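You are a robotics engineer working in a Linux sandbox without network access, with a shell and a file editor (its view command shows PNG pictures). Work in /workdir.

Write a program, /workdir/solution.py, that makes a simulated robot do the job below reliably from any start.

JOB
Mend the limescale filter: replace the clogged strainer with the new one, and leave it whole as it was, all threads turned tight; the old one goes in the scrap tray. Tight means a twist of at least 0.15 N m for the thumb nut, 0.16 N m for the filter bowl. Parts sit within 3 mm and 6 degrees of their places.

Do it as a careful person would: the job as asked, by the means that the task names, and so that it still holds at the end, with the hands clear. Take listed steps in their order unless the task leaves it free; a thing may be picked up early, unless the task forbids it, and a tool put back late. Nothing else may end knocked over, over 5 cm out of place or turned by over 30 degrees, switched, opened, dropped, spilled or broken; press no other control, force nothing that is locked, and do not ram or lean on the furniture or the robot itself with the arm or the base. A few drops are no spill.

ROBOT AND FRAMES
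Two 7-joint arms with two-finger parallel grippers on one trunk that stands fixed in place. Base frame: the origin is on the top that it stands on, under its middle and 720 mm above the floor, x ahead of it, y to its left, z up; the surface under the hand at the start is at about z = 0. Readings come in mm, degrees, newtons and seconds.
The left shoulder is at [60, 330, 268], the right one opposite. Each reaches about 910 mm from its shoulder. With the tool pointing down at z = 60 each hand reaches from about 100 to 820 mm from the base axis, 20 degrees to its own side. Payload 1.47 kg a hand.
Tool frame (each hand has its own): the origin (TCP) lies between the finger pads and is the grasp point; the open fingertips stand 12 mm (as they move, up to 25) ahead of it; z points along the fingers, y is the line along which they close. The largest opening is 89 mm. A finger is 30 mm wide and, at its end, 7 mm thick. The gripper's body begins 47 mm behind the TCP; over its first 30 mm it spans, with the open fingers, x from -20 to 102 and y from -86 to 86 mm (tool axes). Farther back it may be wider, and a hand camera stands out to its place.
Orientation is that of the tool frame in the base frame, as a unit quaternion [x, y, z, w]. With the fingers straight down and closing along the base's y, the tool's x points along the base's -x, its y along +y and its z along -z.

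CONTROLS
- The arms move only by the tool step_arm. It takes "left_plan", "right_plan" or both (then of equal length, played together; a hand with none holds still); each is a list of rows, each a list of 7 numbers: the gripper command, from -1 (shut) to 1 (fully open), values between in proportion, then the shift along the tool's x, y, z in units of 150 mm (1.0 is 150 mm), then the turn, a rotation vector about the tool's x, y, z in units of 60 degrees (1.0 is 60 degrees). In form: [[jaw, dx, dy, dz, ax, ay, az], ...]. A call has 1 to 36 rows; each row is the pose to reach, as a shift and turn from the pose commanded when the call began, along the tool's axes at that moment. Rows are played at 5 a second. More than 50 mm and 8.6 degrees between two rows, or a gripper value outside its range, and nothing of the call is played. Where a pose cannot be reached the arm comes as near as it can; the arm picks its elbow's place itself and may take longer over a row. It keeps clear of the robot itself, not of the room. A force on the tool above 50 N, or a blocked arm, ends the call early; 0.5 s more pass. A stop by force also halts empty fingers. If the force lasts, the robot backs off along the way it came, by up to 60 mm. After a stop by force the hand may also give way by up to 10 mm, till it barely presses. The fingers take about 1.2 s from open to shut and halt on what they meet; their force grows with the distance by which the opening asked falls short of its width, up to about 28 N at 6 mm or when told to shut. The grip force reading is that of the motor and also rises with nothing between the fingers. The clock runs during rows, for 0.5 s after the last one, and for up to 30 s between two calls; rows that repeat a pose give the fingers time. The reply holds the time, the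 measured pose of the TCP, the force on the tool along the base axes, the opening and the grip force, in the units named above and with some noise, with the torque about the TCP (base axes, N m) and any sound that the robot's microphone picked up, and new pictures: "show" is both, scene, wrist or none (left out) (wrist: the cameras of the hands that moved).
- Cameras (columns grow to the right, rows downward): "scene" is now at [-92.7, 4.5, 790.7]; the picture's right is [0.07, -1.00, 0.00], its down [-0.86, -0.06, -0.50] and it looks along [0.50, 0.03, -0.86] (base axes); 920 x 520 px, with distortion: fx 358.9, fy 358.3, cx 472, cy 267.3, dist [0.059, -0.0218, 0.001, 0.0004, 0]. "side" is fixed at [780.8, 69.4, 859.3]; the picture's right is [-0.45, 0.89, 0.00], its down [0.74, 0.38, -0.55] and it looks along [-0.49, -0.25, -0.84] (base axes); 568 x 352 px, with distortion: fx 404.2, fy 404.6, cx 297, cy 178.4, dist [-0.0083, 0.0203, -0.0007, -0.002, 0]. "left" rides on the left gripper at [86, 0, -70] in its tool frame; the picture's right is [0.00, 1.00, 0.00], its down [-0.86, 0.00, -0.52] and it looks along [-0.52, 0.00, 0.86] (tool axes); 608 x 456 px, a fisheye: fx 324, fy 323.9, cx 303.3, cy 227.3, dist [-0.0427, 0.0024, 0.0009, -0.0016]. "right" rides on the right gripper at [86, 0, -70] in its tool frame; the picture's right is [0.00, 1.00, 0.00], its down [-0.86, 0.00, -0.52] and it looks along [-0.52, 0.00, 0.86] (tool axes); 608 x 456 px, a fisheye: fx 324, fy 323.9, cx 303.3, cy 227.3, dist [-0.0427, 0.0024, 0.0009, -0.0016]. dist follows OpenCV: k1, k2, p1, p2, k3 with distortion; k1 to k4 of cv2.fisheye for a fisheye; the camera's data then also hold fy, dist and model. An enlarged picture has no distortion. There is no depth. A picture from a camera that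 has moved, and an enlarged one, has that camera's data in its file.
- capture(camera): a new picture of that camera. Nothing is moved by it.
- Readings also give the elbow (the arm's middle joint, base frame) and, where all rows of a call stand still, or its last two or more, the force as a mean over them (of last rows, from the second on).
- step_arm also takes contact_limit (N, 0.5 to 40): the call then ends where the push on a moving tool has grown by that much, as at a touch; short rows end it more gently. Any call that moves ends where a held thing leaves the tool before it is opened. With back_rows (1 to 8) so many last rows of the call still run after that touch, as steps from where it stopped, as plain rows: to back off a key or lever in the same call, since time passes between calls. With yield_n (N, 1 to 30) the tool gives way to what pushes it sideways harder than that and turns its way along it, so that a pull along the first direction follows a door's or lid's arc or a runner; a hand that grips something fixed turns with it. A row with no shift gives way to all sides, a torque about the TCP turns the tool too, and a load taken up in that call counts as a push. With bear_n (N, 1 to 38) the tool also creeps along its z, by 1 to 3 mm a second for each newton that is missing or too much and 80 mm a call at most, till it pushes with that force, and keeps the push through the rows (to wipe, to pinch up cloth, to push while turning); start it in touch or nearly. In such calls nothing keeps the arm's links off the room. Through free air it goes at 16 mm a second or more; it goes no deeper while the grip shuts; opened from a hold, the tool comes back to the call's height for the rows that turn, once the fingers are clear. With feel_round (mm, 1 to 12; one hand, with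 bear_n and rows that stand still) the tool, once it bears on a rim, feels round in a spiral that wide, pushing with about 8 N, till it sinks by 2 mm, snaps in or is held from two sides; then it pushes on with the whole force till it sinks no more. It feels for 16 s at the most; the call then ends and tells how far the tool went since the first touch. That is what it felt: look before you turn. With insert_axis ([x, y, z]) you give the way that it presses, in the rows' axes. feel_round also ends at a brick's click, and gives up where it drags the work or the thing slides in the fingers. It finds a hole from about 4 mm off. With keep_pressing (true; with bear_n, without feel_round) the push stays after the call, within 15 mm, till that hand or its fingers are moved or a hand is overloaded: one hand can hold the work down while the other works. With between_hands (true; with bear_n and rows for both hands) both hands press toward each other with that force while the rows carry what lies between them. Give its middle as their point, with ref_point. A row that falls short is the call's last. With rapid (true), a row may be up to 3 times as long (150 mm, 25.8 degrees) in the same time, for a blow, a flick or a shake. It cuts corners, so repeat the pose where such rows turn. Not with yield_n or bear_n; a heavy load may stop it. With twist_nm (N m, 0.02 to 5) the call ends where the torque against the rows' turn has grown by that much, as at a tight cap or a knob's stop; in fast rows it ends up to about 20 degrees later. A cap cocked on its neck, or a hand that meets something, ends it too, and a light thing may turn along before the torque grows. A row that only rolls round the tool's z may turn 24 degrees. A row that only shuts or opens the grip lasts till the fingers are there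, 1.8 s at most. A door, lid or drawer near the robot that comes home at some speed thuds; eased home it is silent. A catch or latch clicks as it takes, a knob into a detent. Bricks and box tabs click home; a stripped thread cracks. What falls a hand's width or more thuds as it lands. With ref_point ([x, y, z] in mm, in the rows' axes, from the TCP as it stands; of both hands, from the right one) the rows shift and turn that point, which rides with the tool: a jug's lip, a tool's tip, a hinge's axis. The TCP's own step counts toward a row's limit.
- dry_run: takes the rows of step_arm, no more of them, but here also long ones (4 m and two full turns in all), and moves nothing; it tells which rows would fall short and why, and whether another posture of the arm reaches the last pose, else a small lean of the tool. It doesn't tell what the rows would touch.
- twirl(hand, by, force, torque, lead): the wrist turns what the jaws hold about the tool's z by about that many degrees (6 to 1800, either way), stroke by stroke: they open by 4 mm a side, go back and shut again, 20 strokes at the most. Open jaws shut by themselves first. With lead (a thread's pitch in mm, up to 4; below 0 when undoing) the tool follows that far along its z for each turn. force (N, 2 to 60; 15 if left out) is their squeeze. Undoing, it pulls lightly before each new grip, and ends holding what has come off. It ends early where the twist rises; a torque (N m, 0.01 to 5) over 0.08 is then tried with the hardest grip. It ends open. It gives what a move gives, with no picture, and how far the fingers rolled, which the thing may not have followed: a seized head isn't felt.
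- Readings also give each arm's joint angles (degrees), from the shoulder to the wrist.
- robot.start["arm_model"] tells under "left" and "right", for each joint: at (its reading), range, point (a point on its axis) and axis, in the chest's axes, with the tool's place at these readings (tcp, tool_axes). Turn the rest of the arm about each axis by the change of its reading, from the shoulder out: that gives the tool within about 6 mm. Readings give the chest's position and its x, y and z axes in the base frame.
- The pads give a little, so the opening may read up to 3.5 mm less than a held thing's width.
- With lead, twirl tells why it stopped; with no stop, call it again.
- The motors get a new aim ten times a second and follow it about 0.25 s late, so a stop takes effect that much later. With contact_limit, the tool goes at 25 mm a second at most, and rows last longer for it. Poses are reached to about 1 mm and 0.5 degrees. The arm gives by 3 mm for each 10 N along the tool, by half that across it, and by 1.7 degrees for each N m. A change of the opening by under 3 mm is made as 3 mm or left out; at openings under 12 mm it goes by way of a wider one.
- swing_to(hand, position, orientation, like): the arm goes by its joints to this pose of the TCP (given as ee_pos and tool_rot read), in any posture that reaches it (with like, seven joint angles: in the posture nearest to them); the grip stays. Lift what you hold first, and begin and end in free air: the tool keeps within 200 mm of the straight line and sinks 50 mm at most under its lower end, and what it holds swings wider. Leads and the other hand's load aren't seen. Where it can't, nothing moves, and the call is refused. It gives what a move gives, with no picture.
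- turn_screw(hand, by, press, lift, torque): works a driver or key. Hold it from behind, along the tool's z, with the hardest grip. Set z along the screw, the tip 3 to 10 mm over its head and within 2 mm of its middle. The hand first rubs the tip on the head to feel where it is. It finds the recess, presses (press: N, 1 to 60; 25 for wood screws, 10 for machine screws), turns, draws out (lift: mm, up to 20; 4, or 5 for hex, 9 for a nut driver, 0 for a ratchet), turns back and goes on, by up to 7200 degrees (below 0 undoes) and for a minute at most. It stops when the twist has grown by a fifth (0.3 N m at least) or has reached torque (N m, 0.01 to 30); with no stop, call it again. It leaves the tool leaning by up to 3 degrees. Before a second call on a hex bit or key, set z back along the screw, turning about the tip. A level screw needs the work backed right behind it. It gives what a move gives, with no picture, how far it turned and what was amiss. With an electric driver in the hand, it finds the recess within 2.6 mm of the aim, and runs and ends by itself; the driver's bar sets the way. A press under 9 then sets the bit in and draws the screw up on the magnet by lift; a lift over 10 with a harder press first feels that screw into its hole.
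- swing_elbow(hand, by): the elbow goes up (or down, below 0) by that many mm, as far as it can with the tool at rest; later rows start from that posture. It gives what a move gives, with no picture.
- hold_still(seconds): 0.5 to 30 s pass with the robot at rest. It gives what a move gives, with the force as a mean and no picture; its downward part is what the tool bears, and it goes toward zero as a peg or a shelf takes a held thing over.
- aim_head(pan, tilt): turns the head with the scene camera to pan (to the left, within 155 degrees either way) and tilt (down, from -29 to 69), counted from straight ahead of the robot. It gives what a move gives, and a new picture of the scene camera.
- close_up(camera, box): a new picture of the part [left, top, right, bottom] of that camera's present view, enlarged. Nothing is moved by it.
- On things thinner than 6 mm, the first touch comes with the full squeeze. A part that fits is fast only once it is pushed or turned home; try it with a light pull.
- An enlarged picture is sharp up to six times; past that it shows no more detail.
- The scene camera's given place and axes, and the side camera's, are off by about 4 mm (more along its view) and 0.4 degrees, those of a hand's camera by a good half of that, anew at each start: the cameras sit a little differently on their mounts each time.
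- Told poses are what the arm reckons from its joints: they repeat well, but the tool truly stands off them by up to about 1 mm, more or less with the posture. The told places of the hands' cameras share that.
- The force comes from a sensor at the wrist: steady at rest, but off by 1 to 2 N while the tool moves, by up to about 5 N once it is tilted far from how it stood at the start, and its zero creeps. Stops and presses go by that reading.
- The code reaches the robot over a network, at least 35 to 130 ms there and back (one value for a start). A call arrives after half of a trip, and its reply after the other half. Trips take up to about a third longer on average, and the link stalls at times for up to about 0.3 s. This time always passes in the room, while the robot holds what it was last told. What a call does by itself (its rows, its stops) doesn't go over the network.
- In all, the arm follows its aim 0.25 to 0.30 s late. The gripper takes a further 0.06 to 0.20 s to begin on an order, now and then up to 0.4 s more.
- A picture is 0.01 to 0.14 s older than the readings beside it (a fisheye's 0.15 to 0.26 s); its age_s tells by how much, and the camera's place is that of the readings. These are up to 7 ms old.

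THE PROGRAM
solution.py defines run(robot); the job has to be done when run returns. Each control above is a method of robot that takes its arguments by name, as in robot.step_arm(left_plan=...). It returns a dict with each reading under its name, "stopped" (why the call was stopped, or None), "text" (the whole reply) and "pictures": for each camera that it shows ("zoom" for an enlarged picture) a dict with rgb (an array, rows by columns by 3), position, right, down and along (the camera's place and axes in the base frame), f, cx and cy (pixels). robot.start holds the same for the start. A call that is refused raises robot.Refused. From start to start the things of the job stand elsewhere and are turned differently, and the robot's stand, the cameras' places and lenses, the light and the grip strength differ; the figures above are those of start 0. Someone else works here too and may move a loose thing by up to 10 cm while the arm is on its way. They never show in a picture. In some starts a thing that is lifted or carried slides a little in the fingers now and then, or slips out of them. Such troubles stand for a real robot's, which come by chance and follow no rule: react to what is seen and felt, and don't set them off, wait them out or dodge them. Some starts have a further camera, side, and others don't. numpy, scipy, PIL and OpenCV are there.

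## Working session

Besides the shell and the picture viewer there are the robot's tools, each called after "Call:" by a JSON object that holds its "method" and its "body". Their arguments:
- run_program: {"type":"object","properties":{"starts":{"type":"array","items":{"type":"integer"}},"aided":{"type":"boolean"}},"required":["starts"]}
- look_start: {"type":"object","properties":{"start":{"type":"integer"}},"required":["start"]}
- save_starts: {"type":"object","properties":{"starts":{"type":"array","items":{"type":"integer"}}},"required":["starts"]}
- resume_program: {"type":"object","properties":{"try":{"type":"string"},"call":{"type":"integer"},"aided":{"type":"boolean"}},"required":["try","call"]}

Start 0 reads:
time: 0.0
left_ee_pos: [316.3, 47.0, 368.3]
left_tool_rot: [0.0, 1.0, 0.0, 0.0]
left_contact_force: [-0.1, 0.0, 0.1]
left_moment: [0.0, -0.02, 0.01]
left_finger_gap: 88.8
left_grasp_force: 0.1
left_joint angles: [41.8, -18.2, 4.9, 112.3, 1.5, 85.9, -133.7]
left_elbow: [25.9, 355.0, 562.8]
right_ee_pos: [457.8, -419.7, 329.5]
right_tool_rot: [-0.001, 1.0, 0.0, 0.0]
right_contact_force: [0.0, 0.0, 0.0]
right_moment: [0.0, -0.01, 0.0]
right_finger_gap: 88.8
right_grasp_force: 0.1
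right_joint angles: [-66.0, -20.8, 44.4, 114.4, 14.5, 81.1, 154.1]
right_elbow: [66.1, -252.1, 555.1]
chest position: [0.0, -0.1, 268.0]
chest axes: [[1.0, 0.0004, 0.0], [-0.0004, 1.0, 0.0], [0.0, 0.0, 1.0]]
head pan, tilt: [3.8, 59.9]
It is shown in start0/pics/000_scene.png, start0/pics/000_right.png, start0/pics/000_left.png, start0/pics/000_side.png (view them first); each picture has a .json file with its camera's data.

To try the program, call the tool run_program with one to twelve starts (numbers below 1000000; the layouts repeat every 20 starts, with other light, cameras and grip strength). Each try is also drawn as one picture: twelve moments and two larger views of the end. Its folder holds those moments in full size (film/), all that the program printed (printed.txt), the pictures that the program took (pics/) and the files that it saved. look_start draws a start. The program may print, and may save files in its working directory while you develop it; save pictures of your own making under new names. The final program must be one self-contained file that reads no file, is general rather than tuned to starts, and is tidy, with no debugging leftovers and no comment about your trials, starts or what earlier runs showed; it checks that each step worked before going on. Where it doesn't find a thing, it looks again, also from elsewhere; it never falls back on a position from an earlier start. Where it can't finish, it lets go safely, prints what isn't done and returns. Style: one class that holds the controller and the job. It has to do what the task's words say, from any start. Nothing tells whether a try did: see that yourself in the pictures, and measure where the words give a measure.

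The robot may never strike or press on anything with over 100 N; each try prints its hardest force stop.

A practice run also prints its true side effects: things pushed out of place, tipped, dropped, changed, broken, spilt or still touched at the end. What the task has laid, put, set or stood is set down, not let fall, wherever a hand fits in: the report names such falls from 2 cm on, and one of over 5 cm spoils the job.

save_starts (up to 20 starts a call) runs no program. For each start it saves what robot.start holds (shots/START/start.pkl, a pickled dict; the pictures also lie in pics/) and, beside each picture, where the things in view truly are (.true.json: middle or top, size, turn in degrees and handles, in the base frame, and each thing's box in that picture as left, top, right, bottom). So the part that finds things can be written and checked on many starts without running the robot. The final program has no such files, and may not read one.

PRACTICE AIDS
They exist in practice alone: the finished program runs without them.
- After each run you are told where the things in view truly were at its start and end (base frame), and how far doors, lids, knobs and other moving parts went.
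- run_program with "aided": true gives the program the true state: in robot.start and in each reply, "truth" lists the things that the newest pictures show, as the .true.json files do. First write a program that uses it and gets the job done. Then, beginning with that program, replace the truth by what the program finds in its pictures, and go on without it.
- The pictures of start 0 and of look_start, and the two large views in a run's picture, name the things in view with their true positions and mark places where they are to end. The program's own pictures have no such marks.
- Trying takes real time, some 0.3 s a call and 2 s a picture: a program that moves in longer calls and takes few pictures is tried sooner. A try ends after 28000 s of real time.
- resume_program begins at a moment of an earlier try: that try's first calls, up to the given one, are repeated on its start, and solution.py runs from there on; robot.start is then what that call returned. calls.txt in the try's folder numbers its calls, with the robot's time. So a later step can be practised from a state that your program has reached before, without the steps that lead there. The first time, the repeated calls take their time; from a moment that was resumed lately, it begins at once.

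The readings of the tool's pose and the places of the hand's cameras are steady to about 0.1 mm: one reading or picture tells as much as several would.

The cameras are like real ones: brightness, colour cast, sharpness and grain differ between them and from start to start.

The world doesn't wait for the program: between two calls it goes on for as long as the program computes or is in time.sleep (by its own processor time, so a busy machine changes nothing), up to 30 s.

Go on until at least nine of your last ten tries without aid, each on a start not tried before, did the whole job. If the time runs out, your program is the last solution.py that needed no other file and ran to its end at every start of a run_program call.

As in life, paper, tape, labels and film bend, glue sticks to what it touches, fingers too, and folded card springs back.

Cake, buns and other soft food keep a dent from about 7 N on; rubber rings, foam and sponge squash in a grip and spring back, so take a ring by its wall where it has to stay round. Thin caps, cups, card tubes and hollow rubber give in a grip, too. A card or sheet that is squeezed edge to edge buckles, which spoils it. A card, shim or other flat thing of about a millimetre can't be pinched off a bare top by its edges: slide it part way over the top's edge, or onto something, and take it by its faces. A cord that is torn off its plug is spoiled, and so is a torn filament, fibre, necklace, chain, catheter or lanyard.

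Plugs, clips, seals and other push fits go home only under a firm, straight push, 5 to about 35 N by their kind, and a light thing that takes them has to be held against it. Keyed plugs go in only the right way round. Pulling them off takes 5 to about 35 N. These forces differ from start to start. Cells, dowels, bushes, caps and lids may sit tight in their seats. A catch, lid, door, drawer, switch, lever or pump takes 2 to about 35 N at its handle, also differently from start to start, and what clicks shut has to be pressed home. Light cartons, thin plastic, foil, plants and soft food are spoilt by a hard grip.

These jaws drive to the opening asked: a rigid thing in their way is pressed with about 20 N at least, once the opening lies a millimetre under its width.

```bash
cd /workdir; ls -laR . | head -50; cat start0/pics/*.json; nproc; free -g; python3 -c "import cv2, scipy, numpy; print(cv2.__version__, scipy.__version__, numpy.__version__)"; pip list 2>/dev/null
```

```text
.:
total 16
drwxr-xr-x  4 agent agent 4096 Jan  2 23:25 .
drwxr-xr-x 22 root  root  4096 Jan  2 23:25 ..
drwxr-xr-x  2 agent agent 4096 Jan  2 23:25 pics
drwxr-xr-x  3 agent agent 4096 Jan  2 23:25 start0

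./pics:
total 8
drwxr-xr-x 2 agent agent 4096 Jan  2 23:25 .
drwxr-xr-x 4 agent agent 4096 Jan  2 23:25 ..

./start0:
total 12
drwxr-xr-x 3 agent agent 4096 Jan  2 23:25 .
drwxr-xr-x 4 agent agent 4096 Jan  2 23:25 ..
drwxr-xr-x 2 agent agent 4096 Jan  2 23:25 pics

./start0/pics:
total 1912
drwxr-xr-x 2 agent agent   4096 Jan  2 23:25 .
drwxr-xr-x 3 agent agent   4096 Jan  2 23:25 ..
-rw-r--r-- 1 agent agent    266 Jan  1  1970 000_left.json
-rw-r--r-- 1 agent agent 411057 Jan  1  1970 000_left.png
-rw-r--r-- 1 agent agent    270 Jan  1  1970 000_right.json
-rw-r--r-- 1 agent agent 450002 Jan  1  1970 000_right.png
-rw-r--r-- 1 agent agent    267 Jan  1  1970 000_scene.json
-rw-r--r-- 1 agent agent 732946 Jan  1  1970 000_scene.png
-rw-r--r-- 1 agent agent    271 Jan  1  1970 000_side.json
-rw-r--r-- 1 agent agent 333111 Jan  1  1970 000_side.png
{"position": [229.8, 46.9, 439.0], "right": [0.0022, 1.0, 0.0016], "down": [0.8566, -0.0027, 0.516], "along": [0.516, 0.0002, -0.8566], "f": 324.0, "cx": 303.3, "cy": 227.3, "fy": 323.9, "dist": [-0.0427, 0.0024, 0.0009, -0.0016], "model": "fisheye", "age_s": 0.202}{"position": [371.8, -420.7, 400.1], "right": [-0.0013, 1.0, 0.0003], "down": [0.8568, 0.0009, 0.5156], "along": [0.5156, 0.0009, -0.8569], "f": 324.0, "cx": 303.3, "cy": 227.3, "fy": 323.9, "dist": [-0.0427, 0.0024, 0.0009, -0.0016], "model": "fisheye", "age_s": 0.212}{"position": [-92.7, 4.5, 790.7], "right": [0.0673, -0.9977, 0.0], "down": [-0.863, -0.0582, -0.5018], "along": [0.5007, 0.0338, -0.865], "f": 358.9, "cx": 472.0, "cy": 267.3, "fy": 358.3, "dist": [0.059, -0.0218, 0.001, 0.0004, 0], "model": "radial", "age_s": 0.046}{"position": [780.8, 69.4, 859.3], "right": [-0.4533, 0.8913, 0.0], "down": [0.7446, 0.3787, -0.5498], "along": [-0.49, -0.2492, -0.8353],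 "f": 404.2, "cx": 297.0, "cy": 178.4, "fy": 404.6, "dist": [-0.0083, 0.0203, -0.0007, -0.002, 0], "model": "radial", "age_s": 0.023}2
               total        used        free      shared  buff/cache   available
Mem:               3           0           3           0           0           3
Swap:              0           0           0
4.12.0 1.16.1 2.3.5
```

View /workdir/start0/pics/000_scene.png

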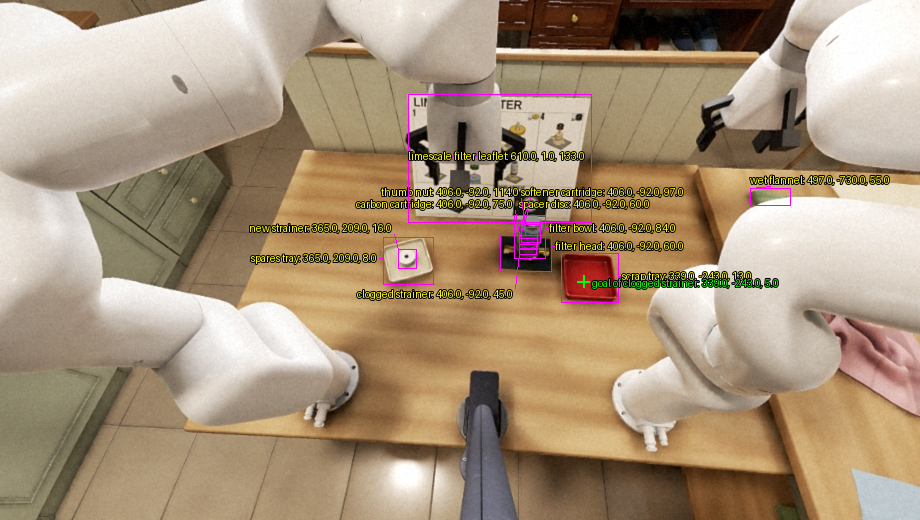

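View /workdir/start0/pics/000_right.png

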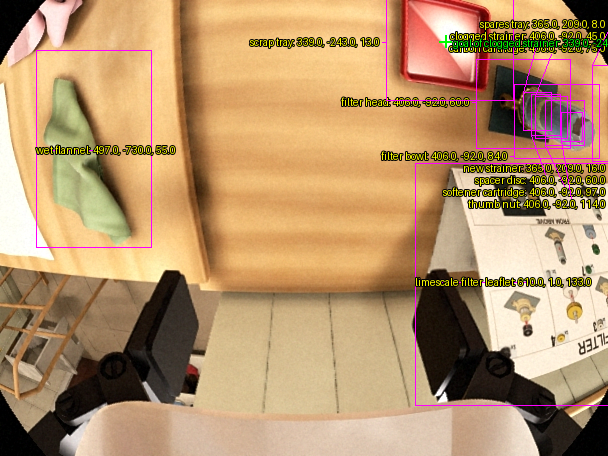

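View /workdir/start0/pics/000_left.png

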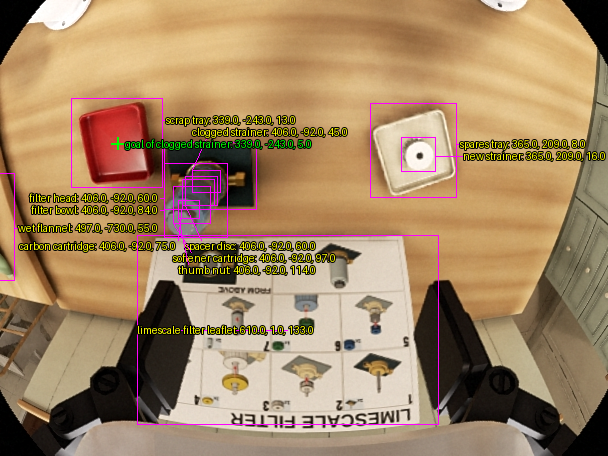

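View /workdir/start0/pics/000_side.png

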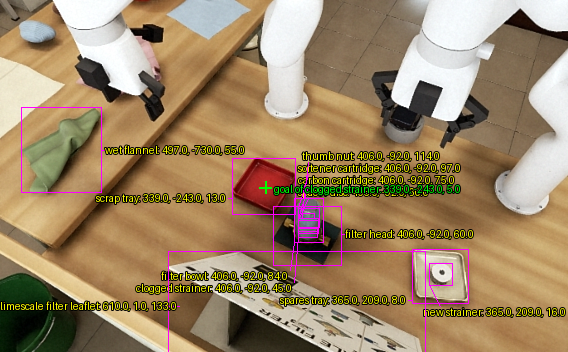

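Call:
{"method": "save_starts", "body": {"starts": [0,1,2,3,4,5,6,7,8,9,10,11,12,13,14,15,16,17,18,19]}}

```text
shots/0: start.pkl, pics/000_scene.true.json, pics/000_right.true.json, pics/000_left.true.json, pics/000_side.true.json
shots/1: start.pkl, pics/000_scene.true.json, pics/000_right.true.json, pics/000_left.true.json, pics/000_side.true.json
shots/2: start.pkl, pics/000_scene.true.json, pics/000_right.true.json, pics/000_left.true.json, pics/000_side.true.json
shots/3: start.pkl, pics/000_scene.true.json, pics/000_right.true.json, pics/000_left.true.json, pics/000_side.true.json
shots/4: start.pkl, pics/000_scene.true.json, pics/000_right.true.json, pics/000_left.true.json, pics/000_side.true.json
shots/5: start.pkl, pics/000_scene.true.json, pics/000_right.true.json, pics/000_left.true.json, pics/000_side.true.json
shots/6: start.pkl, pics/000_scene.true.json, pics/000_right.true.json, pics/000_left.true.json, pics/000_side.true.json
shots/7: start.pkl, pics/000_scene.true.json, pics/000_right.true.json, pics/000_left.true.json, pics/000_side.true.json
shots/8: start.pkl, pics/000_scene.true.json, pics/000_right.true.json, pics/000_left.true.json, pics/000_side.true.json
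shots/9: start.pkl, pics/000_scene.true.json, pics/000_right.true.json, pics/000_left.true.json, pics/000_side.true.json
shots/10: start.pkl, pics/000_scene.true.json, pics/000_right.true.json, pics/000_left.true.json, pics/000_side.true.json
shots/11: start.pkl, pics/000_scene.true.json, pics/000_right.true.json, pics/000_left.true.json, pics/000_side.true.json
shots/12: start.pkl, pics/000_scene.true.json, pics/000_right.true.json, pics/000_left.true.json, pics/000_side.true.json
shots/13: start.pkl, pics/000_scene.true.json, pics/000_right.true.json, pics/000_left.true.json, pics/000_side.true.json
shots/14: start.pkl, pics/000_scene.true.json, pics/000_right.true.json, pics/000_left.true.json, pics/000_side.true.json
shots/15: start.pkl, pics/000_scene.true.json, pics/000_right.true.json, pics/000_left.true.json, pics/000_side.true.json
shots/16: start.pkl, pics/000_scene.true.json, pics/000_right.true.json, pics/000_left.true.json, pics/000_side.true.json
shots/17: start.pkl, pics/000_scene.true.json, pics/000_right.true.json, pics/000_left.true.json, pics/000_side.true.json
shots/18: start.pkl, pics/000_scene.true.json, pics/000_right.true.json, pics/000_left.true.json, pics/000_side.true.json
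shots/19: start.pkl, pics/000_scene.true.json, pics/000_right.true.json, pics/000_left.true.json, pics/000_side.true.json
```

```bash
cd /workdir; ls shots/0 shots/0/pics; cat shots/0/pics/000_scene.true.json; echo; python3 -c "
import pickle
s=pickle.load(open('shots/0/start.pkl','rb'))
for k,v in s.items():
    if k=='pictures':
        for c,p in v.items(): print(c,{a:(b if a!='rgb' else b.shape) for a,b in p.items()})
    else: print(k,repr(v))
"
```

```text
shots/0:
pics
start.pkl

shots/0/pics:
000_left.json
000_left.png
000_left.true.json
000_right.json
000_right.png
000_right.true.json
000_scene.json
000_scene.png
000_scene.true.json
000_side.json
000_side.png
000_side.true.json
{"time_s": 0.0, "things": [{"name": "filter head", "centre": [406.0, -92.0, 60.0], "size": [130.0, 100.0, 120.0], "yaw": -91.0, "tilt": 0, "foot_top_z": [0.0, 120.0], "box": [500, 235, 551, 271]}, {"name": "new strainer", "centre": [365.0, 209.0, 16.0], "size": [43.0, 43.0, 22.0], "yaw": -69.0, "tilt": 0, "foot_top_z": [5.0, 27.0], "box": [398, 249, 416, 268]}, {"name": "spacer disc", "centre": [406.0, -92.0, 60.0], "size": [44.0, 44.0, 8.0], "yaw": -91.0, "tilt": 0, "foot_top_z": [56.0, 64.0], "box": [519, 238, 537, 249]}, {"name": "carbon cartridge", "centre": [406.0, -92.0, 75.0], "size": [43.0, 43.0, 22.0], "yaw": -91.0, "tilt": 0, "foot_top_z": [64.0, 86.0], "box": [519, 235, 537, 248]}, {"name": "softener cartridge", "centre": [406.0, -92.0, 97.0], "size": [43.0, 43.0, 22.0], "yaw": -91.0, "tilt": 0, "foot_top_z": [86.0, 108.0], "box": [521, 224, 540, 242]}, {"name": "thumb nut", "centre": [406.0, -92.0, 114.0], "size": [29.0, 29.0, 12.0], "yaw": -91.0, "tilt": 0, "foot_top_z": [108.0, 120.0], "box": [525, 227, 537, 235]}, {"name": "filter bowl", "centre": [406.0, -92.0, 84.0], "size":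 [60.0, 60.0, 116.0], "yaw": -91.0, "tilt": 0, "foot_top_z": [26.0, 142.0], "box": [514, 215, 545, 258]}, {"name": "clogged strainer", "centre": [406.0, -92.0, 45.0], "size": [43.0, 43.0, 22.0], "yaw": -91.0, "tilt": 0, "foot_top_z": [34.0, 56.0], "box": [519, 244, 536, 254]}, {"name": "filter scrap tray", "top": [339.0, -243.0, 5.0], "size": [112.0, 112.0], "yaw": -90.0}, {"name": "scrap tray", "centre": [339.0, -243.0, 13.0], "size": [120.0, 120.0, 26.0], "yaw": -90.0, "tilt": 0, "foot_top_z": [0.0, 26.0], "box": [561, 253, 618, 302]}, {"name": "spares tray", "centre": [365.0, 209.0, 8.0], "size": [110.0, 110.0, 16.0], "yaw": -69.0, "tilt": 0, "foot_top_z": [0.0, 16.0], "box": [383, 237, 433, 284]}, {"name": "limescale filter leaflet", "centre": [610.0, 1.0, 133.0], "size": [420.0, 193.0, 265.0], "yaw": -89.0, "tilt": 0, "foot_top_z": [0.0, 265.0], "box": [408, 94, 591, 222]}, {"name": "wet flannel", "centre": [497.0, -730.0, 55.0], "corners": [[365.0, -728.0, 46.0], [351.0, -761.0, 43.0], [543.0, -823.0, 44.0], [602.0, -674.0, 51.0]], "top_z": 84.0, "own_corners": [[624.0, -712.0, 43.0], [536.0, -707.0, 43.0], [351.0, -761.0, 43.0], [543.0, -823.0, 44.0]], "lies_open": 0.49, "box": [750, 188, 790, 205]}]}
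stopped None
text 'time: 0.0\nleft_ee_pos: [316.3, 47.0, 368.3]\nleft_tool_rot: [0.0, 1.0, 0.0, 0.0]\nleft_contact_force: [-0.1, 0.0, 0.1]\nleft_moment: [0.0, -0.02, 0.01]\nleft_finger_gap: 88.8\nleft_grasp_force: 0.1\nleft_joint angles: [41.8, -18.2, 4.9, 112.3, 1.5, 85.9, -133.7]\nleft_elbow: [25.9, 355.0, 562.8]\nright_ee_pos: [457.8, -419.7, 329.5]\nright_tool_rot: [-0.001, 1.0, 0.0, 0.0]\nright_contact_force: [0.0, 0.0, 0.0]\nright_moment: [0.0, -0.01, 0.0]\nright_finger_gap: 88.8\nright_grasp_force: 0.1\nright_joint angles: [-66.0, -20.8, 44.4, 114.4, 14.5, 81.1, 154.1]\nright_elbow: [66.1, -252.1, 555.1]\nchest position: [0.0, -0.1, 268.0]\nchest axes: [[1.0, 0.0004, 0.0], [-0.0004, 1.0, 0.0], [0.0, 0.0, 1.0]]\nhead pan, tilt: [3.8, 59.9]'
time 0.0
left_ee_pos [316.3, 47.0, 368.3]
left_tool_rot [0.0, 1.0, 0.0, 0.0]
left_contact_force [-0.1, 0.0, 0.1]
left_moment [0.0, -0.02, 0.01]
left_finger_gap 88.8
left_grasp_force 0.1
left_joint angles [41.8, -18.2, 4.9, 112.3, 1.5, 85.9, -133.7]
left_elbow [25.9, 355.0, 562.8]
right_ee_pos [457.8, -419.7, 329.5]
right_tool_rot [-0.001, 1.0, 0.0, 0.0]
right_contact_force [0.0, 0.0, 0.0]
right_moment [0.0, -0.01, 0.0]
right_finger_gap 88.8
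right_grasp_force 0.1
right_joint angles [-66.0, -20.8, 44.4, 114.4, 14.5, 81.1, 154.1]
right_elbow [66.1, -252.1, 555.1]
chest position [0.0, -0.1, 268.0]
chest axes [[1.0, 0.0004, 0.0], [-0.0004, 1.0, 0.0], [0.0, 0.0, 1.0]]
head pan, tilt [3.8, 59.9]
scene {'position': array([-92.7,   4.5, 790.7]), 'right': array([ 0.0673, -0.9977,  0.    ]), 'down': array([-0.863 , -0.0582, -0.5018]), 'along': array([ 0.5007,  0.0338, -0.865 ]), 'f': 358.9, 'cx': 472.0, 'cy': 267.3, 'fy': 358.3, 'dist': array([ 0.059 , -0.0218,  0.001 ,  0.0004,  0.    ]), 'model': 'radial', 'age_s': 0.046, 'rgb': (520, 920, 3)}
right {'position': array([ 371.8, -420.7,  400.1]), 'right': array([-1.3e-03,  1.0e+00,  3.0e-04]), 'down': array([0.8568, 0.0009, 0.5156]), 'along': array([ 0.5156,  0.0009, -0.8569]), 'f': 324.0, 'cx': 303.3, 'cy': 227.3, 'fy': 323.9, 'dist': array([-0.0427,  0.0024,  0.0009, -0.0016]), 'model': 'fisheye', 'age_s': 0.212, 'rgb': (456, 608, 3)}
left {'position': array([229.8,  46.9, 439. ]), 'right': array([0.0022, 1.    , 0.0016]), 'down': array([ 0.8566, -0.0027,  0.516 ]), 'along': array([ 5.160e-01,  2.000e-04, -8.566e-01]), 'f': 324.0, 'cx': 303.3, 'cy': 227.3, 'fy': 323.9, 'dist': array([-0.0427,  0.0024,  0.0009, -0.0016]), 'model': 'fisheye', 'age_s': 0.202, 'rgb': (456, 608, 3)}
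side {'position': array([780.8,  69.4, 859.3]), 'right': array([-0.4533,  0.8913,  0.    ]), 'down': array([ 0.7446,  0.3787, -0.5498]), 'along': array([-0.49  , -0.2492, -0.8353]), 'f': 404.2, 'cx': 297.0, 'cy': 178.4, 'fy': 404.6, 'dist': array([-0.0083,  0.0203, -0.0007, -0.002 ,  0.    ]), 'model': 'radial', 'age_s': 0.023, 'rgb': (352, 568, 3)}
arm_model {'left': {'at': [41.83, -18.23, 4.88, 112.32, 1.5, 85.85, -133.71], 'range': [[-175.0, 175.0], [-116.0, 118.0], [-175.0, 175.0], [-3.0, 181.0], [-175.0, 175.0], [-95.0, 178.0], [-175.0, 175.0]], 'point': [[60.0, 330.0, 0.0], [60.0, 330.0, 0.0], [-8.3, 391.1, 278.3], [25.7, 354.7, 294.7], [263.9, 102.0, 347.2], [263.9, 102.0, 347.2], [316.4, 47.1, 250.2]], 'axis': [[0.0, 0.0, -1.0], [0.6669, 0.7451, 0.0], [0.2332, -0.2087, -0.9498], [0.7246, 0.6886, 0.0266], [-0.6884, 0.7217, 0.0724], [0.7236, 0.6902, 0.0005], [-0.0003, -0.0004, 1.0]], 'slides': [False, False, False, False, False, False, False], 'tcp': [316.4, 47.1, 100.4], 'tool_axes': [[-1.0, 0.001, -0.0003], [0.001, 1.0, 0.0004], [0.0003, 0.0004, -1.0]]}, 'right': {'at': [-65.97, -20.79, 44.44, 114.35, 14.53, 81.1, 154.13], 'range': [[-175.0, 175.0], [-116.0, 118.0], [-175.0, 175.0], [-3.0, 181.0], [-175.0, 175.0], [-95.0, 178.0], [-175.0, 175.0]], 'point': [[60.0, -330.0, 0.0], [60.0, -330.0, 0.0], [17.7, -235.0, 274.0], [65.5, -252.1, 287.3], [389.2, -386.6, 308.4], [389.2, -386.6, 308.4], [457.6, -419.6, 211.4]], 'axis': [[0.0, 0.0, 1.0], [0.9133, 0.4072, 0.0], [-0.1445, 0.3241, 0.9349], [0.3855, 0.8886, -0.2485], [0.8898, -0.4292, -0.1547], [0.4344, 0.9007, -0.0007], [-0.0003, -0.0006, -1.0]], 'slides': [False, False, False, False, False, False, False], 'tcp': [457.6, -419.7, 61.6], 'tool_axes': [[-1.0, -0.0022, 0.0003], [-0.0022, 1.0, -0.0006], [-0.0003, -0.0006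, -1.0]]}}
```

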